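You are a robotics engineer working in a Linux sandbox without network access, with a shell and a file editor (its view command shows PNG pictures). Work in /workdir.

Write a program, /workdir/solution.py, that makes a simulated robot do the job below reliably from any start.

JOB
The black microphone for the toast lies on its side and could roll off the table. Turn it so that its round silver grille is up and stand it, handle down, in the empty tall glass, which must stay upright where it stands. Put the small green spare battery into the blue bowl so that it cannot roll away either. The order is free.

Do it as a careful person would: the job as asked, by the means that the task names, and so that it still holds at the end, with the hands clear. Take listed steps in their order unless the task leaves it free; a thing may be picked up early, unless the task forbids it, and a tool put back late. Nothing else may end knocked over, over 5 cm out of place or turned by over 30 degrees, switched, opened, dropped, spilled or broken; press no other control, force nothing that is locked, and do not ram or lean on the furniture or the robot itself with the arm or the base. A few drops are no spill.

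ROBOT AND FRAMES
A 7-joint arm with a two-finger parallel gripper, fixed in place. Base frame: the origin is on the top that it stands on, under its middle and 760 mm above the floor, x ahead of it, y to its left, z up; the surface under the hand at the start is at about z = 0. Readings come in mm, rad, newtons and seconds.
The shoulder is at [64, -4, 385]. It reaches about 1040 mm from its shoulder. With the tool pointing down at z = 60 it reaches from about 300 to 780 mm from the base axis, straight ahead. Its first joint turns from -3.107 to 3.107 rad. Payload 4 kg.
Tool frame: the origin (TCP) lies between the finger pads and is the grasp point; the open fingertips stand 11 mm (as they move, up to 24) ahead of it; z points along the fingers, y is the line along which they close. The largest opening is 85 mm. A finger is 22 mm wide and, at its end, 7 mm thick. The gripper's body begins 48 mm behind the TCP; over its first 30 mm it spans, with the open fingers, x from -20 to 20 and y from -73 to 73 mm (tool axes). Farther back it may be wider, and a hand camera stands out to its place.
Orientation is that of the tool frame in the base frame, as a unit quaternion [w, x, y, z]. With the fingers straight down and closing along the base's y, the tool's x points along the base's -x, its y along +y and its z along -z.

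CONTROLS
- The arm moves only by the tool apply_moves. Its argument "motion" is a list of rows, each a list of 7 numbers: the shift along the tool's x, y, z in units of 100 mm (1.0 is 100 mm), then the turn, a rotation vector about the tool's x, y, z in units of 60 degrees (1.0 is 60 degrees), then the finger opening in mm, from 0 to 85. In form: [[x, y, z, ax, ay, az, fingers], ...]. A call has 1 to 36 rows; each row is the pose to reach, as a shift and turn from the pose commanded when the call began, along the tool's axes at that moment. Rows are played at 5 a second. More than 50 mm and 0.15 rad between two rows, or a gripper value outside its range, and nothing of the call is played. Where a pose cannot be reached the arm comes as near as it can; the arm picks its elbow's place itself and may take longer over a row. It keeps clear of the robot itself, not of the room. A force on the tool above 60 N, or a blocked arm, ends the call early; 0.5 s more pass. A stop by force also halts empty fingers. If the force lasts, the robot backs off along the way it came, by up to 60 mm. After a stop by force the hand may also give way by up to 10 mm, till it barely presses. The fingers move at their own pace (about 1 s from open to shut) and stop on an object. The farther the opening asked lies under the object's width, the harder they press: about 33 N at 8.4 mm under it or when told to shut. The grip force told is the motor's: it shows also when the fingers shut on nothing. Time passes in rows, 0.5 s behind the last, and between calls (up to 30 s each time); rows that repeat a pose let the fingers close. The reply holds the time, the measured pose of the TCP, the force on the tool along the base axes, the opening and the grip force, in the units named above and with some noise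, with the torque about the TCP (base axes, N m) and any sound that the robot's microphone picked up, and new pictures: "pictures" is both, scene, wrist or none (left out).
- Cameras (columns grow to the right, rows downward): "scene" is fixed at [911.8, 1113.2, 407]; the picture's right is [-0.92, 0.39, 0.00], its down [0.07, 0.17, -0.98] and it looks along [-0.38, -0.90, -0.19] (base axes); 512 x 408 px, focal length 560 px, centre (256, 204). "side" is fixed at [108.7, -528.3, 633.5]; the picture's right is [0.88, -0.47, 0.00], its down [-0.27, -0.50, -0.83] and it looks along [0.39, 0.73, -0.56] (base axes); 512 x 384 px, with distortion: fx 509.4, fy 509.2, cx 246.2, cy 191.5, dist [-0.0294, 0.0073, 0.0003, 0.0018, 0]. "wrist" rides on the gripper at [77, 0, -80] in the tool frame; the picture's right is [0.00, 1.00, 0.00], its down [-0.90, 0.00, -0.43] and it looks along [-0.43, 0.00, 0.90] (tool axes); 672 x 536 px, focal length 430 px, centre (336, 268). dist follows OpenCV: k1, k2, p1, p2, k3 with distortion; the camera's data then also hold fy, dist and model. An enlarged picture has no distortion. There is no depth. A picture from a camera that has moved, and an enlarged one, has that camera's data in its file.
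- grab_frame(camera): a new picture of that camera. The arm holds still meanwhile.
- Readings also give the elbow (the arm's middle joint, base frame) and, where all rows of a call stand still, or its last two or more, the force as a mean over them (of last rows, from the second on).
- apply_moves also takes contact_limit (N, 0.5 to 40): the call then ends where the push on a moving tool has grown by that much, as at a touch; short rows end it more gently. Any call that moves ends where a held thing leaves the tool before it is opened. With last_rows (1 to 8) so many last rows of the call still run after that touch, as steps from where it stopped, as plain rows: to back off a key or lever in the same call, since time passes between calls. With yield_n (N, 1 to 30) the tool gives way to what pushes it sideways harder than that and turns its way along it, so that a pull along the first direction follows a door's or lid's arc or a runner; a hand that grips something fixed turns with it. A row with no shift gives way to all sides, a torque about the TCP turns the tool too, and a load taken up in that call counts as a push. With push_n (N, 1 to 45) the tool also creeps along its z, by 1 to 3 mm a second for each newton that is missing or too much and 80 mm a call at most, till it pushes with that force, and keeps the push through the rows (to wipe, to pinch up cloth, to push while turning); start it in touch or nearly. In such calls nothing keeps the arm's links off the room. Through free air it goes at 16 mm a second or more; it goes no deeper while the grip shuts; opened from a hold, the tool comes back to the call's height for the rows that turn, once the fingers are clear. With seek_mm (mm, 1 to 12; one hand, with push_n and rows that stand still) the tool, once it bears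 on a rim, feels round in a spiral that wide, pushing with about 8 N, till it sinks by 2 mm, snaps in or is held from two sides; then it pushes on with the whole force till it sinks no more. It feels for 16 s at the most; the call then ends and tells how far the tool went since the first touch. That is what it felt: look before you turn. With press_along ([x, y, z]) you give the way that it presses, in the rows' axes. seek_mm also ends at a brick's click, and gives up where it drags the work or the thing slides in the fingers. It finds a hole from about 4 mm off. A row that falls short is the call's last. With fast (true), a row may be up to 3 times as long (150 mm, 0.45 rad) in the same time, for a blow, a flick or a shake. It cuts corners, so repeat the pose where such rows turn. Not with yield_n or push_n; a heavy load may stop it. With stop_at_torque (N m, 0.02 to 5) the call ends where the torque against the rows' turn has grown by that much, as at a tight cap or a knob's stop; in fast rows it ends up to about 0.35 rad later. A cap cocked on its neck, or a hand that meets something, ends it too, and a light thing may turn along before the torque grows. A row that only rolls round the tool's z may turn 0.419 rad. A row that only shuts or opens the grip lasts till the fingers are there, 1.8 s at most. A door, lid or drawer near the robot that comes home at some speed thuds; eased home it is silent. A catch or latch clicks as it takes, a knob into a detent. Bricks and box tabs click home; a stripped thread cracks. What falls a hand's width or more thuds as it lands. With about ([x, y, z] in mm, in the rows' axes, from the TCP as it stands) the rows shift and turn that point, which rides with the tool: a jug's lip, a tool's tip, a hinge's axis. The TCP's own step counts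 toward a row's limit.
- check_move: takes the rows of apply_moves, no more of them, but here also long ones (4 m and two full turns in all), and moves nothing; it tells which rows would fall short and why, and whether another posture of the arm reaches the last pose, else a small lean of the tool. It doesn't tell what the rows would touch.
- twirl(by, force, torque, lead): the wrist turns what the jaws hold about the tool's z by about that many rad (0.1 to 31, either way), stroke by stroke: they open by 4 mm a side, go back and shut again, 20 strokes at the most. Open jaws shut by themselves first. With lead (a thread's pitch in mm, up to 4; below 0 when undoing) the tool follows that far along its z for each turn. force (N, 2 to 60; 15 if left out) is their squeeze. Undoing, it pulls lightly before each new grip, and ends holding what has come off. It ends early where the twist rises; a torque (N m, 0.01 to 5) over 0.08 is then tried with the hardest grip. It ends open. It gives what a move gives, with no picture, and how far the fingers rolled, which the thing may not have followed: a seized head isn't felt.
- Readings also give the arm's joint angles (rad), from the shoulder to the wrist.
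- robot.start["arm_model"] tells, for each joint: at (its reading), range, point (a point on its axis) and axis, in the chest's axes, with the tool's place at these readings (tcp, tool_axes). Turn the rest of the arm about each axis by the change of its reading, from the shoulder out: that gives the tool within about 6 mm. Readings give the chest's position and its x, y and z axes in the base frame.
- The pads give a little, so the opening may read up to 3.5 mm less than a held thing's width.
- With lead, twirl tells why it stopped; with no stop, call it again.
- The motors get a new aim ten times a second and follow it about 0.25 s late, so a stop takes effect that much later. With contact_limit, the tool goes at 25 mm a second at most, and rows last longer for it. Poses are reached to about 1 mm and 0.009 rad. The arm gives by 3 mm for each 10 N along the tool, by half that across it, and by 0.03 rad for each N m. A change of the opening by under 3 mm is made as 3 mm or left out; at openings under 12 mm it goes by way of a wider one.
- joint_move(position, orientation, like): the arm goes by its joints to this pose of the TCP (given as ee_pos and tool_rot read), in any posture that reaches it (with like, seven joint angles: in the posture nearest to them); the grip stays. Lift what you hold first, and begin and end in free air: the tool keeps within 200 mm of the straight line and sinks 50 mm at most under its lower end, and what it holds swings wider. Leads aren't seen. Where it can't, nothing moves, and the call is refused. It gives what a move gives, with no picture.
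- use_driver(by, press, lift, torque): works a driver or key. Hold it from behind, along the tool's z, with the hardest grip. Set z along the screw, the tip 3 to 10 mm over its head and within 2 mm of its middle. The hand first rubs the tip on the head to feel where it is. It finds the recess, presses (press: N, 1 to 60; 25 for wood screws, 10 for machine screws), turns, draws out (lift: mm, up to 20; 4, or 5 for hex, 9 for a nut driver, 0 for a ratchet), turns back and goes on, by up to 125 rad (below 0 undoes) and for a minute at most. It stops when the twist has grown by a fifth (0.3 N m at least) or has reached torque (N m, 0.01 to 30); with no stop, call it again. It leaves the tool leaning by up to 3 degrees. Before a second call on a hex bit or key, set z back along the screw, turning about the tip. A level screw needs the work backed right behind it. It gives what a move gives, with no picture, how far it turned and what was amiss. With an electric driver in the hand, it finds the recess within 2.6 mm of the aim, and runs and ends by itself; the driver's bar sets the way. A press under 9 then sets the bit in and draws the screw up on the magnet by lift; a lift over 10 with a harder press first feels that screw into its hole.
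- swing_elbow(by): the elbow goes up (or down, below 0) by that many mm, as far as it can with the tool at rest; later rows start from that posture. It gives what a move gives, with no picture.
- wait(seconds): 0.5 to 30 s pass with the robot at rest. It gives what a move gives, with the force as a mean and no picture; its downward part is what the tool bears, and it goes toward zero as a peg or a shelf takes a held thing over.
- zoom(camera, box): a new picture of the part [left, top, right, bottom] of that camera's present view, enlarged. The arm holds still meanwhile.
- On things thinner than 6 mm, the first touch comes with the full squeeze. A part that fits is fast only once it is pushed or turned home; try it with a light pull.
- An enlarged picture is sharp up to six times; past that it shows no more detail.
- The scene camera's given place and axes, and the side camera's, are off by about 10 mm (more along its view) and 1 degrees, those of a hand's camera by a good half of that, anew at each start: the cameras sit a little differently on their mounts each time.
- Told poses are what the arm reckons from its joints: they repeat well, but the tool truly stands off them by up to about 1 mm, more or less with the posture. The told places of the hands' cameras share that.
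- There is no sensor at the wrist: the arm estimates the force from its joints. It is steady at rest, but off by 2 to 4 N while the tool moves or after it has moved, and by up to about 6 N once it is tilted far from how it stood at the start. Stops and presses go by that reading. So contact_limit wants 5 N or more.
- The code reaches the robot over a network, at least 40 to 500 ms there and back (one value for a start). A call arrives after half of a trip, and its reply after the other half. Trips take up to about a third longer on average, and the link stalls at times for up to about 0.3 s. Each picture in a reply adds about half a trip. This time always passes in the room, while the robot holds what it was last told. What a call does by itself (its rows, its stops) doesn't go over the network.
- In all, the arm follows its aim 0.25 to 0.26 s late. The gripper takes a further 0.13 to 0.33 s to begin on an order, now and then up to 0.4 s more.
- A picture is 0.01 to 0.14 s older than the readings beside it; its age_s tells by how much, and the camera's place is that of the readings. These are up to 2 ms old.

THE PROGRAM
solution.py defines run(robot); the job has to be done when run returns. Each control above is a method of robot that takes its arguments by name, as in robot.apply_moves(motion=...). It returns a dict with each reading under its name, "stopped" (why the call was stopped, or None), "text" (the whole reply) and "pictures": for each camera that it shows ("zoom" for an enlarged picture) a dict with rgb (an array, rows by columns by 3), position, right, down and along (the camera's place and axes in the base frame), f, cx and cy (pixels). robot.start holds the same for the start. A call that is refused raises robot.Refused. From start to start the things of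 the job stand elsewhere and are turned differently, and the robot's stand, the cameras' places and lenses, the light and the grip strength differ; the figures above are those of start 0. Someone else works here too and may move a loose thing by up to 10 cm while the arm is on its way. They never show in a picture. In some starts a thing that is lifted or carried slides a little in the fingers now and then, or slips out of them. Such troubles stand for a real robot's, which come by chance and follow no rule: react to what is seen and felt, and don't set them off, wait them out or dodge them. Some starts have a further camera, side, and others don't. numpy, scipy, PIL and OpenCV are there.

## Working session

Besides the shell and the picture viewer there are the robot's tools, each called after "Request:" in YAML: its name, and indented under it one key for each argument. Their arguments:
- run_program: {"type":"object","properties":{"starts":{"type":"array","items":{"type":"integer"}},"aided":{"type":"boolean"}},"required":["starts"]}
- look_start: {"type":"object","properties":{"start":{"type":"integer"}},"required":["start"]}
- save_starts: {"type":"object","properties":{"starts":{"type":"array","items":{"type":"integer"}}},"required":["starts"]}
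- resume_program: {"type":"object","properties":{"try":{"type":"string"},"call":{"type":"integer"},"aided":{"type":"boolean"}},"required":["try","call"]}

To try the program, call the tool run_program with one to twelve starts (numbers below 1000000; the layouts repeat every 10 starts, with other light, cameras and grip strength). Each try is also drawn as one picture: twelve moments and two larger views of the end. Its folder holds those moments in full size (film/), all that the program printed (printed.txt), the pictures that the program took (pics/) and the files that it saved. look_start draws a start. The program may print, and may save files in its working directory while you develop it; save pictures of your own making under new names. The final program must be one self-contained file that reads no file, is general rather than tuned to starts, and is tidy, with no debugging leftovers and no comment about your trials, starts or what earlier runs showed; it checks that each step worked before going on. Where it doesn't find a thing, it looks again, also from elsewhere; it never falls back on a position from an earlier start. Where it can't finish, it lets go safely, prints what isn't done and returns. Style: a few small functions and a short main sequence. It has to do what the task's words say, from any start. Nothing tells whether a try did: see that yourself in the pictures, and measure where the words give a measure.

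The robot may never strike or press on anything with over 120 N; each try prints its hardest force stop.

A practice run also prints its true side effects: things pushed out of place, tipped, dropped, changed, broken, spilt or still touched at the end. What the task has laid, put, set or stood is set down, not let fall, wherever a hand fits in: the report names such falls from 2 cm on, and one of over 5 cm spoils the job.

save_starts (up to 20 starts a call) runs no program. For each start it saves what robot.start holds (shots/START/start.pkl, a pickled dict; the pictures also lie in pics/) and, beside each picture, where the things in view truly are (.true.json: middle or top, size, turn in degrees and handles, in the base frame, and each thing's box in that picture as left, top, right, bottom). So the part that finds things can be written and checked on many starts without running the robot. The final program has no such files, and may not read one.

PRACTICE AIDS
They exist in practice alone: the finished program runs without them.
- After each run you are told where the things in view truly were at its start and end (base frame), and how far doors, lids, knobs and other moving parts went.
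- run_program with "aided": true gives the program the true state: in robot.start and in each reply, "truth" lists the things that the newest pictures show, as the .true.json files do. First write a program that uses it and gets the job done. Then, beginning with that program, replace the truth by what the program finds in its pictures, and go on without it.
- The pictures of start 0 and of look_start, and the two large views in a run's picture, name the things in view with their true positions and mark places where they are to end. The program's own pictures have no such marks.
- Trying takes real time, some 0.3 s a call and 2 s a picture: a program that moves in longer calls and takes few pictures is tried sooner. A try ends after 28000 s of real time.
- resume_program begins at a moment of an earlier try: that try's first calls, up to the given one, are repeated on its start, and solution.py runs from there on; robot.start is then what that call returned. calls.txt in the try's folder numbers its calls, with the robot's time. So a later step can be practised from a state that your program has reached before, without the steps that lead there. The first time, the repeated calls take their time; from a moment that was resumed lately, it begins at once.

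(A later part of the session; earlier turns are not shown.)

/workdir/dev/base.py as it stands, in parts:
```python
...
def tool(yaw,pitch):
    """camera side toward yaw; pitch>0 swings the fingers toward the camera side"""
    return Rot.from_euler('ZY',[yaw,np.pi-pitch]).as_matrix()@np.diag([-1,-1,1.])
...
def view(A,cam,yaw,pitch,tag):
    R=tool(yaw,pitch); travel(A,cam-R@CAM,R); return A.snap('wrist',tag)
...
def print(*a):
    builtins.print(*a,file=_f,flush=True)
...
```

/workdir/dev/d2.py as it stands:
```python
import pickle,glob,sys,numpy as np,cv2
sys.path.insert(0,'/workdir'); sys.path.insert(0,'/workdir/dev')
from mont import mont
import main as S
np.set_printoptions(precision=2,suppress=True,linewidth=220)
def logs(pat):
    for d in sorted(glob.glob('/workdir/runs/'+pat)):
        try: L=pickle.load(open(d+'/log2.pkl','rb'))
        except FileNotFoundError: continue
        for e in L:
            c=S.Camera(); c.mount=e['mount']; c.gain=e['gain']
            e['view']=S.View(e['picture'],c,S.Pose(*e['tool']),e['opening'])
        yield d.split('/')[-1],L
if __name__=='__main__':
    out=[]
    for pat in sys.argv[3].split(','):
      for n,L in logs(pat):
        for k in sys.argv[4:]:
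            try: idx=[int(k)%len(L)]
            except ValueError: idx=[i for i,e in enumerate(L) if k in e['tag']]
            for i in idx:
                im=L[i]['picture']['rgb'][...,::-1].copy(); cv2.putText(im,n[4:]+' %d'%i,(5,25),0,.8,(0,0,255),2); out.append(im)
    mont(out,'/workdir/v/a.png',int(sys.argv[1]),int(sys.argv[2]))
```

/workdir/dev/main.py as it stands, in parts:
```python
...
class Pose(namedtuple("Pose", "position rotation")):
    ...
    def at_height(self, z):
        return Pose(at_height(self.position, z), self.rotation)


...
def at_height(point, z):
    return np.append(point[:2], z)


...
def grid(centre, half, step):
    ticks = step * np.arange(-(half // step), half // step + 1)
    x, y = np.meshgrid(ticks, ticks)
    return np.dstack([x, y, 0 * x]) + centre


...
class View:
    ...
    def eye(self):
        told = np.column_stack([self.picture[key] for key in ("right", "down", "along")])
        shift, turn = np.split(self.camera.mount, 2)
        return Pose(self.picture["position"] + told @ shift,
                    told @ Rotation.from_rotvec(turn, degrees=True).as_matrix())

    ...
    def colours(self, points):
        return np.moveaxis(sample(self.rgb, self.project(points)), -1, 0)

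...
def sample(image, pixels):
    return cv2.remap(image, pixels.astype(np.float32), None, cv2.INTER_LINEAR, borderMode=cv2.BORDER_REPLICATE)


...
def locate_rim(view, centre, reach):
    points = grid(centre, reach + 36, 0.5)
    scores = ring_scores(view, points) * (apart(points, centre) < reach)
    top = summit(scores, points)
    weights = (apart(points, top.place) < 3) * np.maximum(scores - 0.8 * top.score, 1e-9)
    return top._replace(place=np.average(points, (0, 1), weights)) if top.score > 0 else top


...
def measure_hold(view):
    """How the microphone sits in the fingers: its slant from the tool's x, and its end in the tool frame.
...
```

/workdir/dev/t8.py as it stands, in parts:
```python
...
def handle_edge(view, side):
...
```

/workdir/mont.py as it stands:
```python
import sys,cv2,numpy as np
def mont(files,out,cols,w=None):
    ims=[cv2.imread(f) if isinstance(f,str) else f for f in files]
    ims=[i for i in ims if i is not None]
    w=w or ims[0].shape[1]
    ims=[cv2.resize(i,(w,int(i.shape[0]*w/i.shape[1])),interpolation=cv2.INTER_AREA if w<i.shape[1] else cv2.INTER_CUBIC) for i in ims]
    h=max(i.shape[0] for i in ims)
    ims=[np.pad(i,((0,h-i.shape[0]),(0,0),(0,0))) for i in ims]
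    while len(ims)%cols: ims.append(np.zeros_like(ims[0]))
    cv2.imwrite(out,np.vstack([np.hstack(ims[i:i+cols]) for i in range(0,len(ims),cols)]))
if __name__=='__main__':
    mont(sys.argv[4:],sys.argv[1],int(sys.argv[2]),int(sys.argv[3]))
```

```bash
cd /workdir && cat > dev/t22.py <<'E'
from d2 import *
for n,L in logs('00[78]_*'):
    print(n)
    for i,e in enumerate(L):
        if any(k in e['tag'] for k in('carry_to','lower_into_glass')):
            v=e['view']; t=e['T'].get('microphone')
            try: sl,end=S.measure_hold(v)
            except S.Setback as x: print('  ',i,x); continue
            ax=np.array([np.cos(sl),0,np.sin(sl)])
            c=(np.array(t['centre'])-v.tool.position)@v.tool.rotation
            d=c-end
            print('  ',i,e['tag'][:22].ljust(22),'%.1f'%np.degrees(sl),end,'true centre',c,'along %.1f perp %.1f y %.1f'%(d@ax,d@np.array([-ax[2],0,ax[0]]),d[1]),t['tilt'], 'open',e['opening'])
    print('   glass',L[-1]['T']['glass']['centre'],'mic',L[-1]['T']['microphone']['centre'],'mount',e['mount'])
E
cd dev; python3 t22.py
```

```text
007_start0
   15 carry_to_glass<stand_m 30.6 [126.91  -0.    80.23] true centre [31.47  0.01 26.42] along -109.5 perp 2.3 y 0.0 87 open 34.7
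   16 look_from<relocate_rim 30.6 [124.54   0.    84.23] true centre [31.46 -0.57 27.08] along -109.2 perp -1.8 y -0.6 87 open 34.7
   17 lower_into_glass<stand 30.2 [124.96  -0.    83.55] true centre [31.18 -0.59 27.05] along -109.5 perp -1.7 y -0.6 0 open 34.7
   18 lower_into_glass<stand 30.7 [124.67   0.    84.  ] true centre [31.43  0.4  26.67] along -109.4 perp -1.8 y 0.4 0 open 34.7
   19 lower_into_glass<stand 29.9 [125.27   0.    83.04] true centre [31.71  0.36 26.64] along -109.2 perp -2.3 y 0.4 0 open 34.7
   20 lower_into_glass<stand 30.0 [125.36   0.    82.87] true centre [31.4  -0.39 26.88] along -109.4 perp -1.6 y -0.4 0 open 34.7Traceback (most recent call last):
  File "/workdir/dev/t22.py", line 13, in <module>
    print('   glass',L[-1]['T']['glass']['centre'],'mic',L[-1]['T']['microphone']['centre'],'mount',e['mount'])
                     ~~~~~~~~~~~~~~~~~~~^^^^^^^^^^
KeyError: 'centre'
```

```bash
cd /workdir/dev && sed -i "s/L\[-1\]\['T'\]\['glass'\]\['centre'\]/L[-1]['T']['glass']['top']/" t22.py && python3 t22.py | cut -c1-170
```

```text
007_start0
   15 carry_to_glass<stand_m 30.6 [126.91  -0.    80.23] true centre [31.47  0.01 26.42] along -109.5 perp 2.3 y 0.0 87 open 34.7
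   16 look_from<relocate_rim 30.6 [124.54   0.    84.23] true centre [31.46 -0.57 27.08] along -109.2 perp -1.8 y -0.6 87 open 34.7
   17 lower_into_glass<stand 30.2 [124.96  -0.    83.55] true centre [31.18 -0.59 27.05] along -109.5 perp -1.7 y -0.6 0 open 34.7
   18 lower_into_glass<stand 30.7 [124.67   0.    84.  ] true centre [31.43  0.4  26.67] along -109.4 perp -1.8 y 0.4 0 open 34.7
   19 lower_into_glass<stand 29.9 [125.27   0.    83.04] true centre [31.71  0.36 26.64] along -109.2 perp -2.3 y 0.4 0 open 34.7
   20 lower_into_glass<stand 30.0 [125.36   0.    82.87] true centre [31.4  -0.39 26.88] along -109.4 perp -1.6 y -0.4 0 open 34.7
   glass [341.0, 37.0, 11.0] mic [342.0, 35.0, 120.0] mount [ 0.16  1.46  1.07  0.16  0.01 -0.59]
007_start1
   15 carry_to_glass<stand_m 29.9 [126.82   0.    80.33] true centre [30.66 -0.52 27.28] along -109.8 perp 2.0 y -0.5 87 open 35.3
   16 look_from<relocate_rim 34.5 [120.73   0.    90.11] true centre [26.16 -0.14 27.09] along -113.6 perp 1.6 y -0.1 83 open 34.7
   17 lower_into_glass<stand 29.3 [125.26   0.    83.12] true centre [31.28  0.07 29.15] along -108.4 perp -1.1 y 0.1 5 open 35.3
   18 lower_into_glass<stand 29.5 [125.12   0.    83.34] true centre [31.39  0.38 28.71] along -108.5 perp -1.5 y 0.4 1 open 35.3
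   19 lower_into_glass<stand 28.9 [125.81   0.    82.2 ] true centre [31.62 -0.14 29.05] along -108.1 perp -1.1 y -0.1 0 open 35.3
   20 lower_into_glass<stand 29.3 [125.48   0.    82.73] true centre [32.05 -0.21 28.27] along -108.1 perp -1.7 y -0.2 0 open 35.3
   glass [515.0, -263.0, 11.0] mic [514.0, -265.0, 120.0] mount [ 1.98  0.59 -3.94  0.15  0.53 -0.17]
008_start22
   42 carry_to_glass<stand_m 47.4 [ 93.89   0.   120.01] true centre [18.05 -0.42 41.4 ] along -109.2 perp 2.6 y -0.4 71 open 35.2
   43 look_from<relocate_rim 46.7 [ 91.68   0.   122.23] true centre [17.98 -0.37 40.22] along -110.2 perp -2.7 y -0.4 71 open 35.2
   44 lower_into_glass<stand 46.0 [ 92.41   0.   121.72] true centre [19.26 -0.54 41.03] along -108.9 perp -3.4 y -0.5 0 open 35.2
   45 lower_into_glass<stand 46.3 [ 92.44   0.   121.62] true centre [19.55 -0.32 40.79] along -108.8 perp -3.2 y -0.3 1 open 35.2
   46 lower_into_glass<stand 47.3 [ 94.56   0.   119.4 ] true centre [18.55 -0.45 40.75] along -109.4 perp 2.5 y -0.5 0 open 35.2
   47 lower_into_glass<stand 46.7 [ 94.85   0.   119.23] true centre [19.56 -0.15 41.02] along -108.6 perp 1.1 y -0.1 0 open 35.2
   glass [321.0, 174.0, 11.0] mic [321.0, 172.0, 120.0] mount [ 0.5  -4.06  6.52 -0.04  0.33  0.1 ]
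008_start23
   15 carry_to_glass<stand_m 30.6 [125.37   0.    82.81] true centre [30.75  0.45 27.65] along -109.5 perp 0.6 y 0.5 87 open 35.3
   16 look_from<relocate_rim 30.5 [125.94   0.    81.86] true centre [31.39  0.45 27.38] along -109.1 perp 1.0 y 0.5 87 open 35.3
   17 lower_into_glass<stand 30.5 [123.36   0.    86.22] true centre [31.41  1.1  27.21] along -109.2 perp -4.2 y 1.1 1 open 35.3
   18 lower_into_glass<stand 30.3 [123.9    0.    85.35] true centre [31.31 -0.02 27.53] along -109.1 perp -3.3 y -0.0 1 open 35.3
   19 lower_into_glass<stand 30.4 [123.92   0.    85.28] true centre [31.65  0.24 27.3 ] along -108.9 perp -3.3 y 0.2 1 open 35.3
   20 lower_into_glass<stand 30.4 [124.06   0.    85.07] true centre [31.46 -0.03 27.24] along -109.1 perp -3.1 y -0.0 0 open 35.3
   glass [398.0, -287.0, 11.0] mic [397.0, -290.0, 120.0] mount [-1.95  3.19  6.55  0.29  0.37  0.69]
008_start24
   25 carry_to_glass<stand_m 30.7 [124.92   0.    83.57] true centre [31.63 -0.03 26.6 ] along -109.3 perp -1.4 y -0.0 87 open 34.9
   26 look_from<relocate_rim 30.6 [124.67   0.    84.  ] true centre [31.55 -0.33 26.27] along -109.5 perp -2.2 y -0.3 87 open 34.9
   27 lower_into_glass<stand 30.4 [122.36   0.    87.94] true centre [31.72  0.12 27.08] along -109.0 perp -6.5 y 0.1 0 open 34.9
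   28 lower_into_glass<stand 29.9 [122.7    0.    87.49] true centre [31.6   0.56 26.81] along -109.2 perp -7.1 y 0.6 1 open 34.9
   29 lower_into_glass<stand 30.0 [122.6    0.    87.63] true centre [31.    0.83 27.27] along -109.5 perp -6.4 y 0.8 1 open 34.9
   30 lower_into_glass<stand 30.1 [122.76   0.    87.35] true centre [31.96  0.67 26.9 ] along -108.9 perp -6.8 y 0.7 1 open 34.9
   glass [567.0, -352.0, 11.0] mic [561.0, -352.0, 120.0] mount [  1.72  -2.82 -12.59   0.4    0.17  -0.38]
008_start25
   15 carry_to_glass<stand_m 30.3 [125.75  -0.    82.18] true centre [30.87  0.2  26.94] along -109.8 perp 0.2 y 0.2 87 open 34.9
   16 look_from<relocate_rim 29.7 [125.92   0.    81.9 ] true centre [30.6   0.27 26.28] along -110.4 perp -1.0 y 0.3 87 open 34.9
   17 lower_into_glass<stand 29.7 [121.91   0.    88.91] true centre [31.24 -0.3  27.07] along -109.4 perp -8.7 y -0.3 1 open 34.9
   18 lower_into_glass<stand 30.1 [121.39   0.    89.68] true centre [31.18 -0.46 27.39] along -109.3 perp -8.6 y -0.5 2 open 34.9
   19 the microphone sits badly in the fingers
   20 lower_into_glass<stand 29.7 [122.34   0.    88.19] true centre [31.37  0.37 27.05] along -109.3 perp -8.0 y 0.4 1 open 34.9
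   glass [479.0, -304.0, 11.0] mic [474.0, -310.0, 120.0] mount [-7.63 -0.14 -8.57  0.22 -0.52 -0.2 ]
008_start26
   15 carry_to_glass<stand_m 30.9 [126.53   0.    80.88] true centre [31.93 -0.13 27.34] along -108.7 perp 2.6 y -0.1 87 open 35.7
   16 look_from<relocate_rim 31.3 [122.03   0.    88.33] true centre [31.84 -0.17 27.06] along -108.9 perp -5.6 y -0.2 87 open 35.7
   17 lower_into_glass<stand 31.7 [125.77   0.    82.21] true centre [31.9  -0.18 26.83] along -109.0 perp 2.2 y -0.2 0 open 35.7
   18 lower_into_glass<stand 31.7 [125.89   0.    82.02] true centre [32.09  0.53 27.17] along -108.6 perp 2.6 y 0.5 1 open 35.7
   19 lower_into_glass<stand 30.9 [126.44   0.    81.03] true centre [31.99 -0.09 26.97] along -108.8 perp 2.0 y -0.1 1 open 35.7
   20 lower_into_glass<stand 30.5 [127.02   0.    80.02] true centre [32.38 -0.14 27.46] along -108.2 perp 2.7 y -0.1 1 open 35.7
   glass [131.0, -209.0, 11.0] mic [132.0, -208.0, 120.0] mount [-5.78  4.51 -7.65 -0.17 -0.2  -0.09]
008_start27
   15 carry_to_glass<stand_m 34.3 [119.93   0.    91.27] true centre [28.39  0.41 30.41] along -109.9 perp 1.4 y 0.4 83 open 34.8
   16 look_from<relocate_rim 38.1 [112.59  -0.   101.03] true centre [24.99 -0.73 33.83] along -110.4 perp 1.2 y -0.7 80 open 34.8
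   17 lower_into_glass<stand 36.0 [112.17   0.   102.  ] true centre [27.33 -0.03 36.63] along -107.1 perp -3.0 y -0.0 1 open 35.1
   18 lower_into_glass<stand 36.0 [112.04   0.   102.19] true centre [27.95 -0.03 36.77] along -106.5 perp -3.5 y -0.0 1 open 35.1
   19 lower_into_glass<stand 36.6 [111.3    0.   103.02] true centre [27.71  0.27 36.95] along -106.5 perp -3.3 y 0.3 1 open 35.1
   20 lower_into_glass<stand 36.1 [112.01   0.   102.18] true centre [27.38  0.26 37.08] along -106.7 perp -2.7 y 0.3 1 open 35.1
   glass [65.0, -255.0, 11.0] mic [64.0, -255.0, 120.0] mount [ 1.3  -8.78 -0.3  -0.16  0.21  0.  ]
008_start28
   15 carry_to_glass<stand_m 30.7 [126.83  -0.    80.36] true centre [31.75 -0.57 27.41] along -108.8 perp 3.0 y -0.6 87 open 35.1
   16 look_from<relocate_rim 31.1 [125.9   -0.    81.94] true centre [31.75 -0.14 27.39] along -108.8 perp 1.9 y -0.1 87 open 35.1
   17 lower_into_glass<stand 31.0 [126.36  -0.    81.18] true centre [30.71 -0.14 27.33] along -109.7 perp 3.1 y -0.1 0 open 35.1
   18 lower_into_glass<stand 31.0 [126.72  -0.    80.57] true centre [31.28  0.14 26.  ] along -109.9 perp 2.4 y 0.1 0 open 35.1
   19 lower_into_glass<stand 30.1 [124.54   0.    84.28] true centre [31.38 -0.17 26.19] along -109.7 perp -3.5 y -0.2 0 open 35.1
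   20 lower_into_glass<stand 30.3 [124.46   0.    84.4 ] true centre [31.64 -0.8  26.71] along -109.2 perp -3.0 y -0.8 0 open 35.1
   glass [274.0, -146.0, 11.0] mic [275.0, -144.0, 120.0] mount [-5.06  1.55  3.3  -0.14  0.04 -0.47]
008_start29
   15 carry_to_glass<stand_m 30.7 [125.9    0.    81.93] true centre [31.51  0.38 28.48] along -108.5 perp 2.3 y 0.4 87 open 35.3
   16 look_from<relocate_rim 30.6 [123.69   0.    85.66] true centre [31.84  0.39 27.86] along -108.5 perp -2.9 y 0.4 87 open 35.3
   17 lower_into_glass<stand 30.4 [126.33   0.    81.2 ] true centre [31.65  0.21 28.18] along -108.5 perp 2.2 y 0.2 0 open 35.3
   18 lower_into_glass<stand 30.3 [126.34   0.    81.18] true centre [31.52  1.05 27.73] along -108.8 perp 1.8 y 1.1 0 open 35.3
   19 lower_into_glass<stand 30.2 [123.99   0.    85.21] true centre [30.87  0.69 28.02] along -109.2 perp -2.6 y 0.7 0 open 35.3
   20 lower_into_glass<stand 30.3 [124.05   0.    85.09] true centre [31.55  0.61 27.59] along -108.9 perp -3.1 y 0.6 0 open 35.3
   glass [471.0, -136.0, 11.0] mic [472.0, -134.0, 120.0] mount [-2.42 -1.58  0.1  -0.43 -0.17 -0.2 ]
008_start30
   15 carry_to_glass<stand_m 30.4 [126.67   0.    80.61] true centre [30.54 -0.29 27.59] along -109.7 perp 3.0 y -0.3 87 open 35.3
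   16 look_from<relocate_rim 31.2 [125.91   0.    81.94] true centre [31.51 -0.7  28.05] along -108.7 perp 2.9 y -0.7 87 open 35.3
   17 lower_into_glass<stand 31.1 [123.12   0.    86.56] true centre [31.39 -0.35 26.94] along -109.3 perp -3.7 y -0.3 0 open 35.3
   18 lower_into_glass<stand 30.7 [123.47   0.    86.02] true centre [31.78  0.01 27.43] along -108.7 perp -3.6 y 0.0 0 open 35.3
   19 lower_into_glass<stand 30.2 [123.88   0.    85.39] true centre [31.43 -0.77 27.52] along -109.0 perp -3.4 y -0.8 0 open 35.3
   20 lower_into_glass<stand 30.2 [124.02   0.    85.16] true centre [31.59 -0.59 27.85] along -108.7 perp -3.0 y -0.6 0 open 35.3
   glass [341.0, 37.0, 11.0] mic [341.0, 34.0, 120.0] mount [-1.44  3.5  -6.83 -0.18 -0.22  0.06]
008_start31
   15 carry_to_glass<stand_m 31.4 [125.23   0.    83.07] true centre [32.75  0.23 27.21] along -108.0 perp 0.5 y 0.2 87 open 35.6
   16 look_from<relocate_rim 31.3 [124.95   0.    83.52] true centre [32.49  0.25 28.9 ] along -107.4 perp 1.4 y 0.3 87 open 35.6
   17 lower_into_glass<stand 30.8 [123.03   0.    86.72] true centre [32.28 -0.13 27.96] along -108.0 perp -4.0 y -0.1 0 open 35.6
   18 lower_into_glass<stand 30.6 [123.33   0.    86.24] true centre [32.18  1.04 28.06] along -108.1 perp -3.6 y 1.0 1 open 35.6
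   19 lower_into_glass<stand 30.7 [123.38   0.    86.16] true centre [31.84 -0.02 26.89] along -109.0 perp -4.3 y -0.0 1 open 35.6
   20 lower_into_glass<stand 30.7 [123.47   0.    86.01] true centre [32.35  0.42 27.19] along -108.4 perp -4.1 y 0.4 0 open 35.6
   glass [515.0, -263.0, 11.0] mic [513.0, -265.0, 120.0] mount [ 1.36  1.98 -9.8   0.05 -0.19  0.72]
008_start34
   30 carry_to_glass<stand_m 31.0 [125.1    0.    83.27] true centre [31.76 -0.24 26.7 ] along -109.1 perp -0.3 y -0.2 87 open 35.6
   31 look_from<relocate_rim 30.8 [124.9    0.    83.61] true centre [31.75  0.84 28.15] along -108.4 perp 0.0 y 0.8 86 open 35.6
   32 lower_into_glass<stand 30.4 [124.54   0.    84.24] true centre [31.53  0.13 28.48] along -108.4 perp -1.0 y 0.1 1 open 35.6
   33 lower_into_glass<stand 30.9 [124.22   0.    84.75] true centre [32.13  0.71 27.65] along -108.3 perp -1.7 y 0.7 1 open 35.6
   34 lower_into_glass<stand 30.4 [124.91   0.    83.61] true centre [31.75  0.02 27.95] along -108.5 perp -0.9 y 0.0 1 open 35.6
   35 lower_into_glass<stand 30.5 [124.76   0.    83.87] true centre [32.32  0.04 27.59] along -108.2 perp -1.6 y 0.0 1 open 35.6
   glass [567.0, -352.0, 11.0] mic [566.0, -350.0, 120.0] mount [ 6.38 -0.51  0.24 -0.28  0.45  0.1 ]
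008_start35
   15 carry_to_glass<stand_m 30.5 [125.25  -0.    83.03] true centre [30.47 -0.33 26.53] along -110.3 perp -0.6 y -0.3 87 open 34.8
   16 look_from<relocate_rim 30.5 [125.2   -0.    83.11] true centre [30.18 -0.05 26.21] along -110.8 perp -0.8 y -0.0 87 open 34.8
   17 lower_into_glass<stand 26.6 [126.54   0.    81.36] true centre [33.31 -0.28 30.34] along -106.2 perp -3.8 y -0.3 3 open 35.2
   18 lower_into_glass<stand 26.7 [126.56   0.    81.32] true centre [32.84  0.09 29.22] along -107.1 perp -4.5 y 0.1 0 open 35.2
   19 lower_into_glass<stand 23.3 [128.82   0.    78.02] true centre [34.65 -0.64 33.28] along -104.2 perp -3.9 y -0.6 3 open 35.2
   20 lower_into_glass<stand 22.9 [129.16   0.    77.46] true centre [34.2  -0.76 32.47] along -105.0 perp -4.5 y -0.8 3 open 35.2
   glass [480.0, -303.0, 11.0] mic [475.0, -309.0, 120.0] mount [ 1.31  0.52  0.96  0.07 -0.41 -0.35]
```

```bash
cd /workdir/dev && cat > t23.py <<'E'
from d2 import *
out=[]
for n,i in (('008_start24',28),('008_start25',18),('008_start25',19),('008_start26',16),('008_start35',19),('008_start31',18)):
    for _,L in logs(n):
        v=L[i]['view']; im=np.clip(v.rgb,0,255)
        im=(255*(im/255)**0.6).astype(np.uint8)[...,::-1]
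        k=2; im=cv2.resize(im,None,fx=k,fy=k,interpolation=cv2.INTER_CUBIC)
        for side in(-1,1):
            try:
                a,b=S.handle_edge(v,side)
                for t in np.linspace(0,1,8):
                    p=(a+(b-a)*t+.5)*k-.5; cv2.circle(im,tuple(np.round(p).astype(int).tolist()),1,(0,0,255),-1)
            except S.Setback: pass
        out.append(im[:800,420:940].copy())
cv2.imwrite('/workdir/v/a.png',np.vstack([np.hstack(out[:3]),np.hstack(out[3:])]))
E
python3 t23.py; cat t8.py | head -80
```

```text
from t5 import *
import sys; sys.path.insert(0,'/workdir')
from mont import mont
import os
SH=int(os.environ.get('SH',7)); EPS=float(os.environ.get('EPS',3)); HANDLE_RADIUS=float(os.environ.get('R',17.1)); HANDLE_TAPER=.013
CROSS=np.array([0,0,8.])
def handle_edge(view, side):
    rgb=cv2.GaussianBlur(view.rgb,(0,0),1)
    rise=np.maximum(side*cv2.Sobel(rgb@np.float32([-1,2,0]),-1,1,0)/8,0)
    dark=np.roll(black(*np.moveaxis(rgb,-1,0)),side*SH,1)
    edge=(dark*rise/(cv2.dilate(rise,np.ones((1,13)))+EPS)).astype(np.float32)
    middle=view.project(view.hand.carry(CROSS))[0]
    rows=np.arange(5,290,3.)
    low,slope=np.meshgrid(np.arange(40,95,.25),np.arange(-.03,.16,.002))
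    u=middle+side*(low.reshape(-1,1)+slope.reshape(-1,1)*(rows-rows[-1]))
    parts=[sample(edge,np.dstack([c,c*0+rows])).mean(1) for c in np.array_split(u,2)]
    score=np.concatenate(parts)
    line=np.column_stack([u[score.argmax()],rows])
    if os.environ.get('OUT'):
        mag=np.linalg.norm(cv2.Sobel(cv2.GaussianBlur(view.rgb,(0,0),.6),-1,1,0),axis=2)/8
        off=np.arange(-2,14,.25)
        prof=np.median(sample(mag,line+side*off[:,None,None]*[1,0]),axis=1)
        pk=[k for k in range(1,38) if prof[k]>=prof[max(0,k-3):k+4].max() and prof[k]>float(os.environ['OUT'])*prof[-12:].mean()]
        if pk: line[:,0]+=side*off[pk[-1]]
    return line[[0,-1]],score.max()
def held(view,R0=HANDLE_RADIUS,K=HANDLE_TAPER):
    edges=[handle_edge(view,s) for s in(-1,1)]
    eye=view.pose()[0]; grip=view.hand.carry(CROSS)
    N=[unit(s*np.cross(view.ray(l[1]),view.ray(l[0]))) for s,(l,_) in zip((-1,1),edges)]
    N=[n*np.sign(n@(grip-eye)) for n in N]
    along=unit(np.cross(*N)); along*=-np.sign(along@view.hand.rotation[:,0])
    def solve(R0,K):
        axis=unit(np.linalg.solve([*N,along],[K,K,1]))
        return eye+np.linalg.solve([*N,axis],[R0,R0,axis@(grip-eye)]),axis
    return solve,edges,N
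if __name__=='__main__':
  out=[]; D=[]
  for name,L in logs():
    cam=camera(name,L); o=[]
    for t,p,T,r in L:
        if t in('micshut','lift2','standoff','atrim'):
            v=mk(p,cam,t); m=T['microphone']; R=v.hand.rotation
            h=unit(np.cross(R[:,1],UP)); h*=np.sign(h@(R[:,2]-R[:,0]))
            ti=np.radians(m['tilt']); a=h*np.sin(ti)+UP*np.cos(ti); c=np.array(m['centre'])
            solve,edges,N=held(v); P,A=solve(HANDLE_RADIUS,HANDLE_TAPER)
            g=c+a*37; (name,t)!=('005_start5','atrim') and D.append([np.mean([n@(g-v.pose()[0]) for n in N]),np.mean([n@a for n in N]),t=='atrim'])
            d=R.T@(P-g); tip=R.T@(P-A*146-(c-a*109)); w=np.degrees(R.T@np.cross(a,A)); at=R.T@a; nrm=np.cross([0,1,0],at)
            o.append('%s %.2f %.2f s%5.1f n%5.1f y%5.1f ang%5.1f tip%5.1f %5.1f'%(t[:4],edges[0][1],edges[1][1],d@at,d@nrm,d[1],w[1],tip@nrm,tip[1]))
            if t in('standoff','lift2') :
                im=p['rgb'][...,::-1].copy()
                for l,_ in edges: cv2.line(im,tuple(l[0].round().astype(int)),tuple(l[1].round().astype(int)),(0,0,255),1)
                out.append(im[:,200:470])
    print(name[4:].ljust(8),' | '.join(o))
  D=np.array(D); print(D.mean(0),D.std(0)); print((D[D[:,2]>0].mean(0)*[1,100,1]),D[D[:,2]>0].std(0)*[1,100,1], D[:,1].mean())
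  mont(out,'/workdir/v/a.png',10,200)
```

View /workdir/v/a.png

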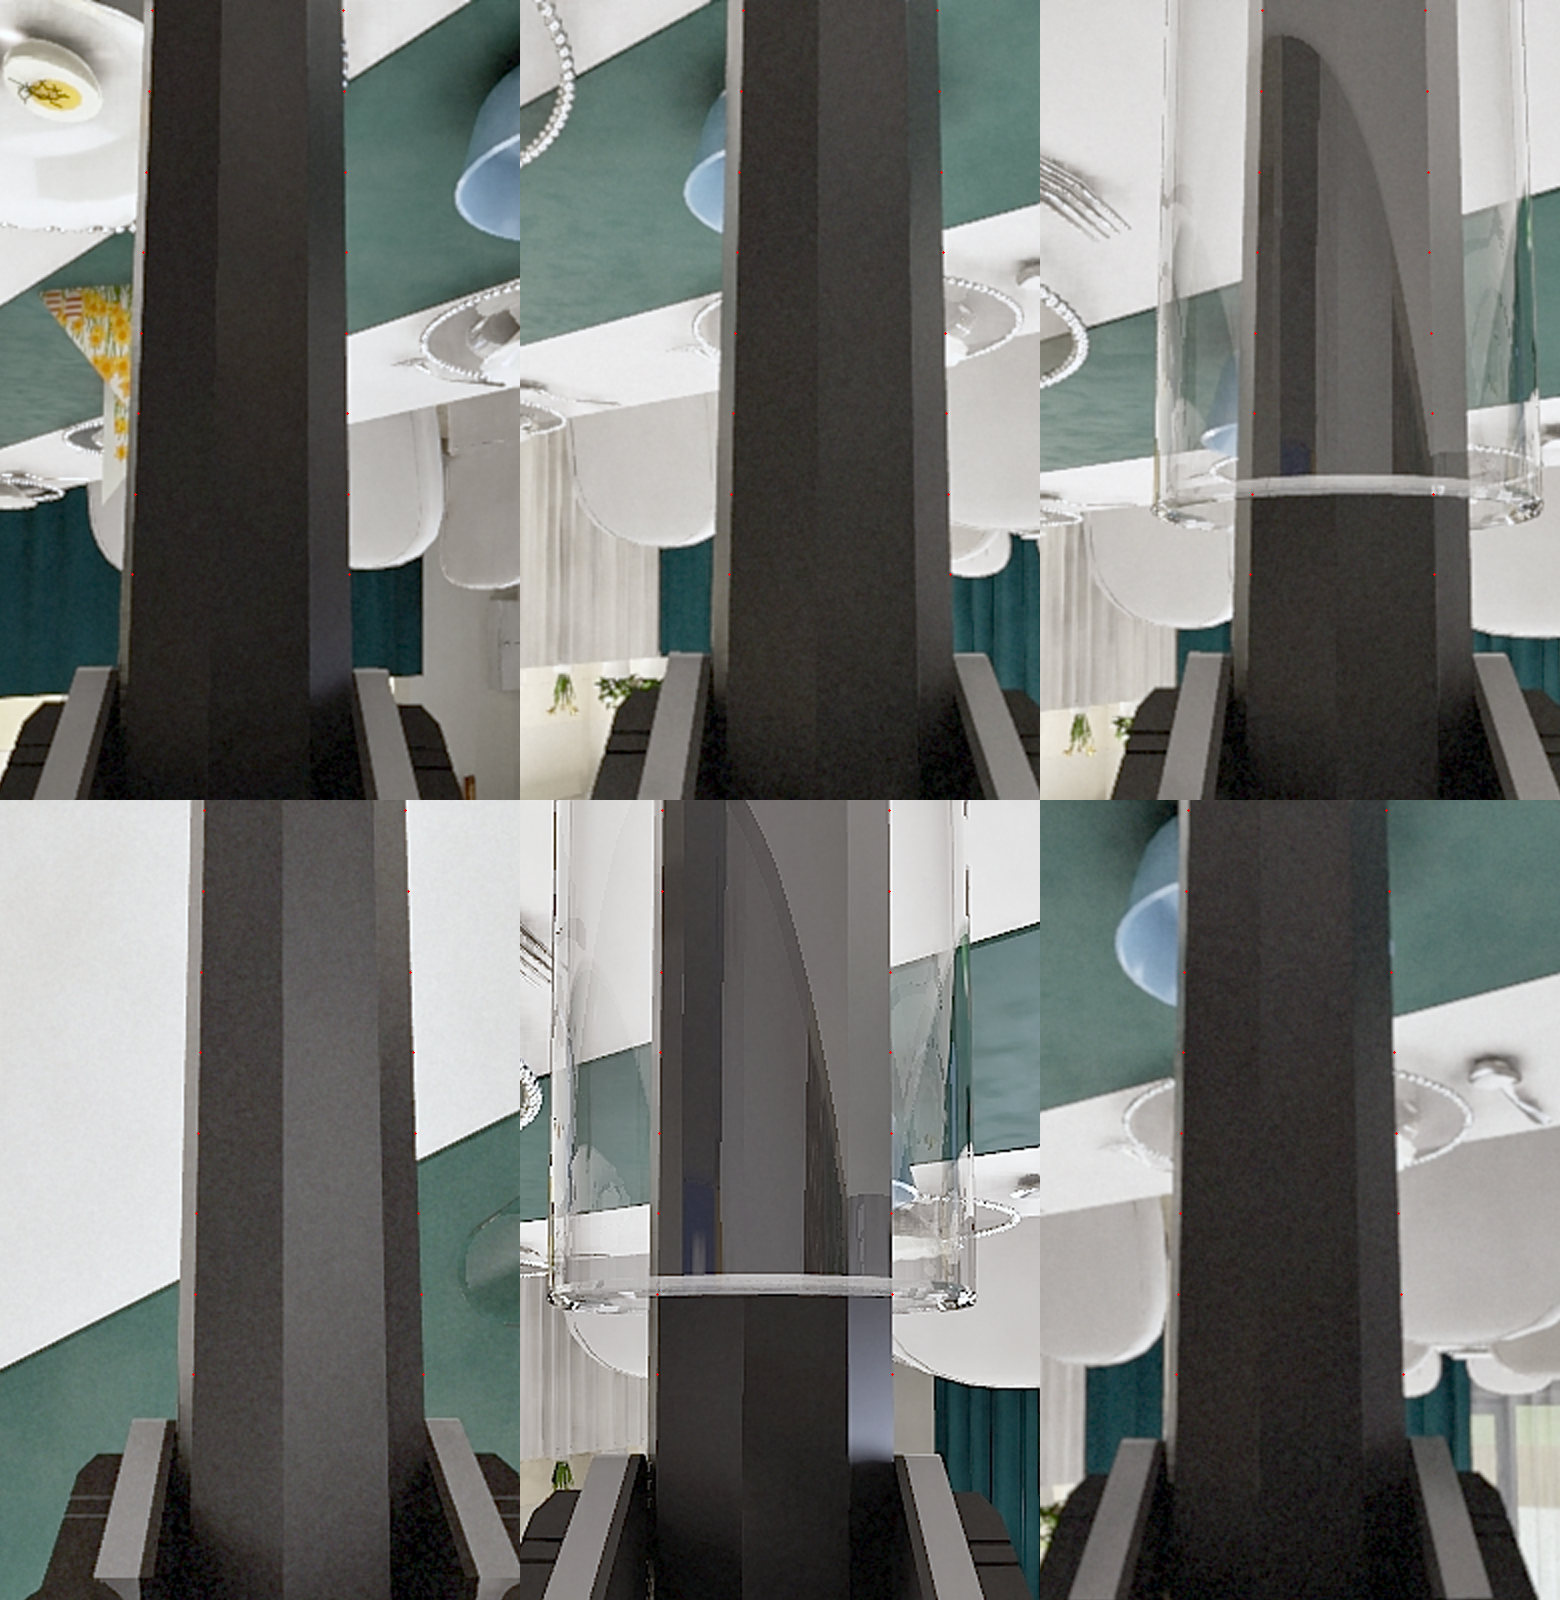

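```bash
cd /workdir/dev && cat > t24.py <<'E'
from d2 import *
import os
from main import *
old=S.handle_edge
TH=float(os.environ.get('TH',2)); SG=float(os.environ.get('SG',.6)); REACH=float(os.environ.get('REACH',9)); Q=float(os.environ.get('Q',50))
def handle_edge(view,side):
    a,b=old(view,side)
    line=np.linspace(a,b,96)
    mag=np.linalg.norm(cv2.Sobel(cv2.GaussianBlur(view.rgb,(0,0),SG),-1,1,0),axis=2)/8
    off=np.arange(-2,REACH+5,.25)
    prof=np.percentile(sample(mag,line+side*off[:,None,None]*[1,0]),Q,axis=1)
    pk=[k for k in range(1,len(off)-20) if prof[k]>=prof[max(0,k-3):k+4].max() and prof[k]>TH*prof[-12:].mean()]
    sh=off[pk[-1]] if pk else 0
    SH.append(sh)
    return np.array([a,b])+[side*sh,0]
S.handle_edge=handle_edge
S.GRIP_RADIUS=float(os.environ.get('R',17.35)); S.HANDLE_TAPER=float(os.environ.get('K',.0127))
D=[]
for n,L in logs('00[78]_*'):
    o=[]
    for i,e in enumerate(L):
        if any(k in e['tag'] for k in('carry_to','lower_into_glass')) and i<len(L)-3:
            v=e['view']; t=e['T'].get('microphone'); SH=[]
            try: sl,end=S.measure_hold(v)
            except S.Setback as x: o.append('FAIL'); continue
            ax=np.array([np.cos(sl),0,np.sin(sl)])
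            c=(np.array(t['centre'])-v.tool.position)@v.tool.rotation
            d=c-end; p=d@np.array([-ax[2],0,ax[0]]); D.append(p)
            o.append('%.1f %5.1f [%5.2f %5.2f]'%(np.degrees(sl),p,*SH))
    print(n[4:].ljust(8),' | '.join(o))
D=np.array(D); print(D.mean(),D.std(),abs(D).max())
E
python3 t24.py
```

```text
start0   30.7   0.8 [ 0.00  0.25] | 30.5   0.1 [ 4.25  0.00] | 30.1   0.5 [ 4.50  0.00] | 30.6   0.2 [ 4.50 -0.25]
start1   30.0   0.6 [ 0.25  0.25] | 34.6  -0.3 [ 0.00  0.00] | 29.3   1.0 [ 4.00  0.00] | 29.4   0.8 [ 4.00  0.25]
start22  47.5   0.8 [ 0.00  0.00] | 46.2  -0.7 [ 3.75  0.00] | 45.3  -0.1 [ 4.75  0.25] | 45.7  -0.4 [ 4.50  0.00]
start23  30.7  -1.0 [ 0.00  0.00] | 30.6  -0.5 [ 0.25  0.00] | 30.4  -1.4 [ 5.50  0.00] | 30.1  -0.1 [ 5.75  0.25]
start24  30.8  -3.4 [ 0.00  0.00] | 30.8  -4.2 [ 0.00  0.00] | 30.3  -3.1 [ 4.50  0.25] | 29.9  -3.6 [ 4.50  0.25]
start25  30.4  -1.7 [ 0.00  0.00] | 29.9  -2.4 [ 0.50  0.00] | 29.6  -1.7 [ 7.75  0.25] | 29.9  -1.6 [ 7.50  0.50]
start26  31.0   0.8 [ 0.00  0.00] | 31.0   0.6 [ 7.50  0.25] | 31.8   0.6 [ 0.25  0.00] | 31.8   0.5 [-0.25  0.00]
start27  34.5  -0.4 [ 0.00  0.00] | 38.2  -0.7 [ 0.00  0.00] | 35.8  -0.9 [ 3.50  0.25] | 35.8  -1.6 [ 3.25  0.25]
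start28  30.8   1.1 [-0.25  0.00] | 31.2   0.3 [ 0.00  0.00] | 31.1   1.4 [ 0.00  0.00] | 31.1   0.3 [-0.25 -0.25]
start29  30.8   0.7 [ 0.00  0.25] | 30.5   0.8 [ 5.75  0.25] | 30.6   0.5 [ 0.00  0.00] | 30.5   0.0 [ 0.00  0.00]
start30  30.6   1.4 [ 0.25  0.00] | 31.4   0.8 [ 0.00 -0.25] | 31.0   0.3 [ 5.75  0.00] | 30.5   0.3 [ 5.75  0.00]
start31  31.5  -1.1 [ 0.25  0.00] | 31.4  -0.5 [ 0.00  0.00] | 30.7  -1.0 [ 4.50  0.00] | 30.6  -1.2 [ 4.00  0.00]
start34  31.2  -2.8 [-0.50 -0.25] | 30.9  -1.6 [ 0.25  0.00] | 30.6  -3.0 [-0.25  0.00] | 30.9  -1.7 [ 2.00  0.00]
start35  30.6  -2.4 [ 0.00  0.00] | 30.6  -2.4 [ 0.00  0.25] | 26.7  -1.1 [ 4.25  0.50] | 26.7  -2.0 [ 4.50  0.00]
-0.6369388370489052 1.3843698181953077 4.189426768692828
```

```bash
cd /workdir/dev && cat > t25.py <<'E'
from d2 import *
out=[]
for n,L in logs('00[78]_*'):
    o=[]
    g=S.at_height(np.array(L[-1]['T']['glass']['top']),134.5)
    for i in (-3,-1):
        v=L[i]['view']
        s=S.locate_rim(v,g,6); 
        o.append('%.2f %s eye %s'%(s.score,(s.place-g)[:2],v.eye.position-g))
        pts=S.grid(g,60,.5); im=np.moveaxis(v.colours(pts),0,-1)[...,::-1].clip(0,255).astype(np.uint8)
        out.append(im)
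    f=[S.locate_rim(L[-1]['view'],g+d,6).score for d in ([40,0,0],[0,40,0],[-40,0,0],[0,-40,0])]
    print(n[4:].ljust(8),' | '.join(o),np.array(f))
mont(out,'/workdir/v/b.png',8,200)
E
python3 t25.py; python3 d2.py 4 400 '008_start2[2-9]' -1
```

```text
start0   0.28 [-0.22  3.1 ] eye [  14.28 -114.82   17.25] | 0.41 [0.15 1.14] eye [  29.19 -225.94   67.16] [0.03 0.05 0.1  0.03]
start1   0.20 [-3.08 -4.18] eye [ -63.35 -104.49   13.67] | 0.33 [-1.7  -2.88] eye [-114.71 -195.6    82.3 ] [ 0.  0. -0. -0.]
start22  0.43 [-2.06  3.44] eye [  66.6  -104.32   40.78] | 0.55 [-0.99 -0.06] eye [ 116.07 -177.45  121.18] [ 0. -0. -0. -0.]
start23  0.34 [2.01 2.83] eye [-70.73 -87.67  17.53] | 0.40 [-2.76 -2.19] eye [-140.03 -168.67   68.73] [ 0.  0. -0. -0.]
start24  0.24 [ 0.69 -0.74] eye [-104.17  -82.14   11.82] | 0.41 [4.18 2.49] eye [-185.67 -150.04   63.55] [0.   0.11 0.   0.03]
start25  0.25 [2.95 4.58] eye [ -72.15 -111.41   15.03] | 0.37 [-1.89 -2.84] eye [-132.49 -196.4    63.09] [ 0.01  0.   -0.    0.01]
start26  0.31 [4.04 2.49] eye [-109.77  -43.35   23.33] | 0.39 [3.37 1.98] eye [-223.9   -81.09   73.95] [0.01 0.11 0.03 0.09]
start27  0.28 [-4.34  1.55] eye [-128.25   -0.01   17.43] | 0.41 [2.1  0.52] eye [-224.46   -2.25   87.2 ] [0.   0.01 0.01 0.07]
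start28  0.29 [2.71 3.88] eye [-56.68 -91.72  17.91] | 0.40 [1.82 3.41] eye [-119.49 -185.17   70.74] [ 0.  0. -0.  0.]
start29  0.31 [0.83 1.05] eye [ -32.51 -108.69   13.02] | 0.41 [1.27 2.45] eye [ -69.72 -218.81   64.92] [0.07 0.07 0.14 0.  ]
start30  0.33 [-1.37  4.01] eye [  16.6  -124.11   20.13] | 0.44 [-1.63  3.77] eye [  30.5  -226.91   71.74] [0.14 0.04 0.09 0.01]
start31  0.26 [-1.16 -3.21] eye [ -66.62 -109.85   18.46] | 0.36 [2.87 4.25] eye [-118.32 -202.72   71.72] [0.02 0.   0.07 0.  ]
start34  0.34 [-2.01 -1.29] eye [-92.69 -68.92  16.19] | 0.41 [3.93 2.72] eye [-176.96 -139.69   67.28] [ 0.    0.03 -0.    0.12]
start35  0.24 [3.33 3.77] eye [-73.49 -96.84   7.2 ] | 0.35 [-1.8  -1.95] eye [-134.18 -183.72   66.54] [-0.  0. -0.  0.]
```

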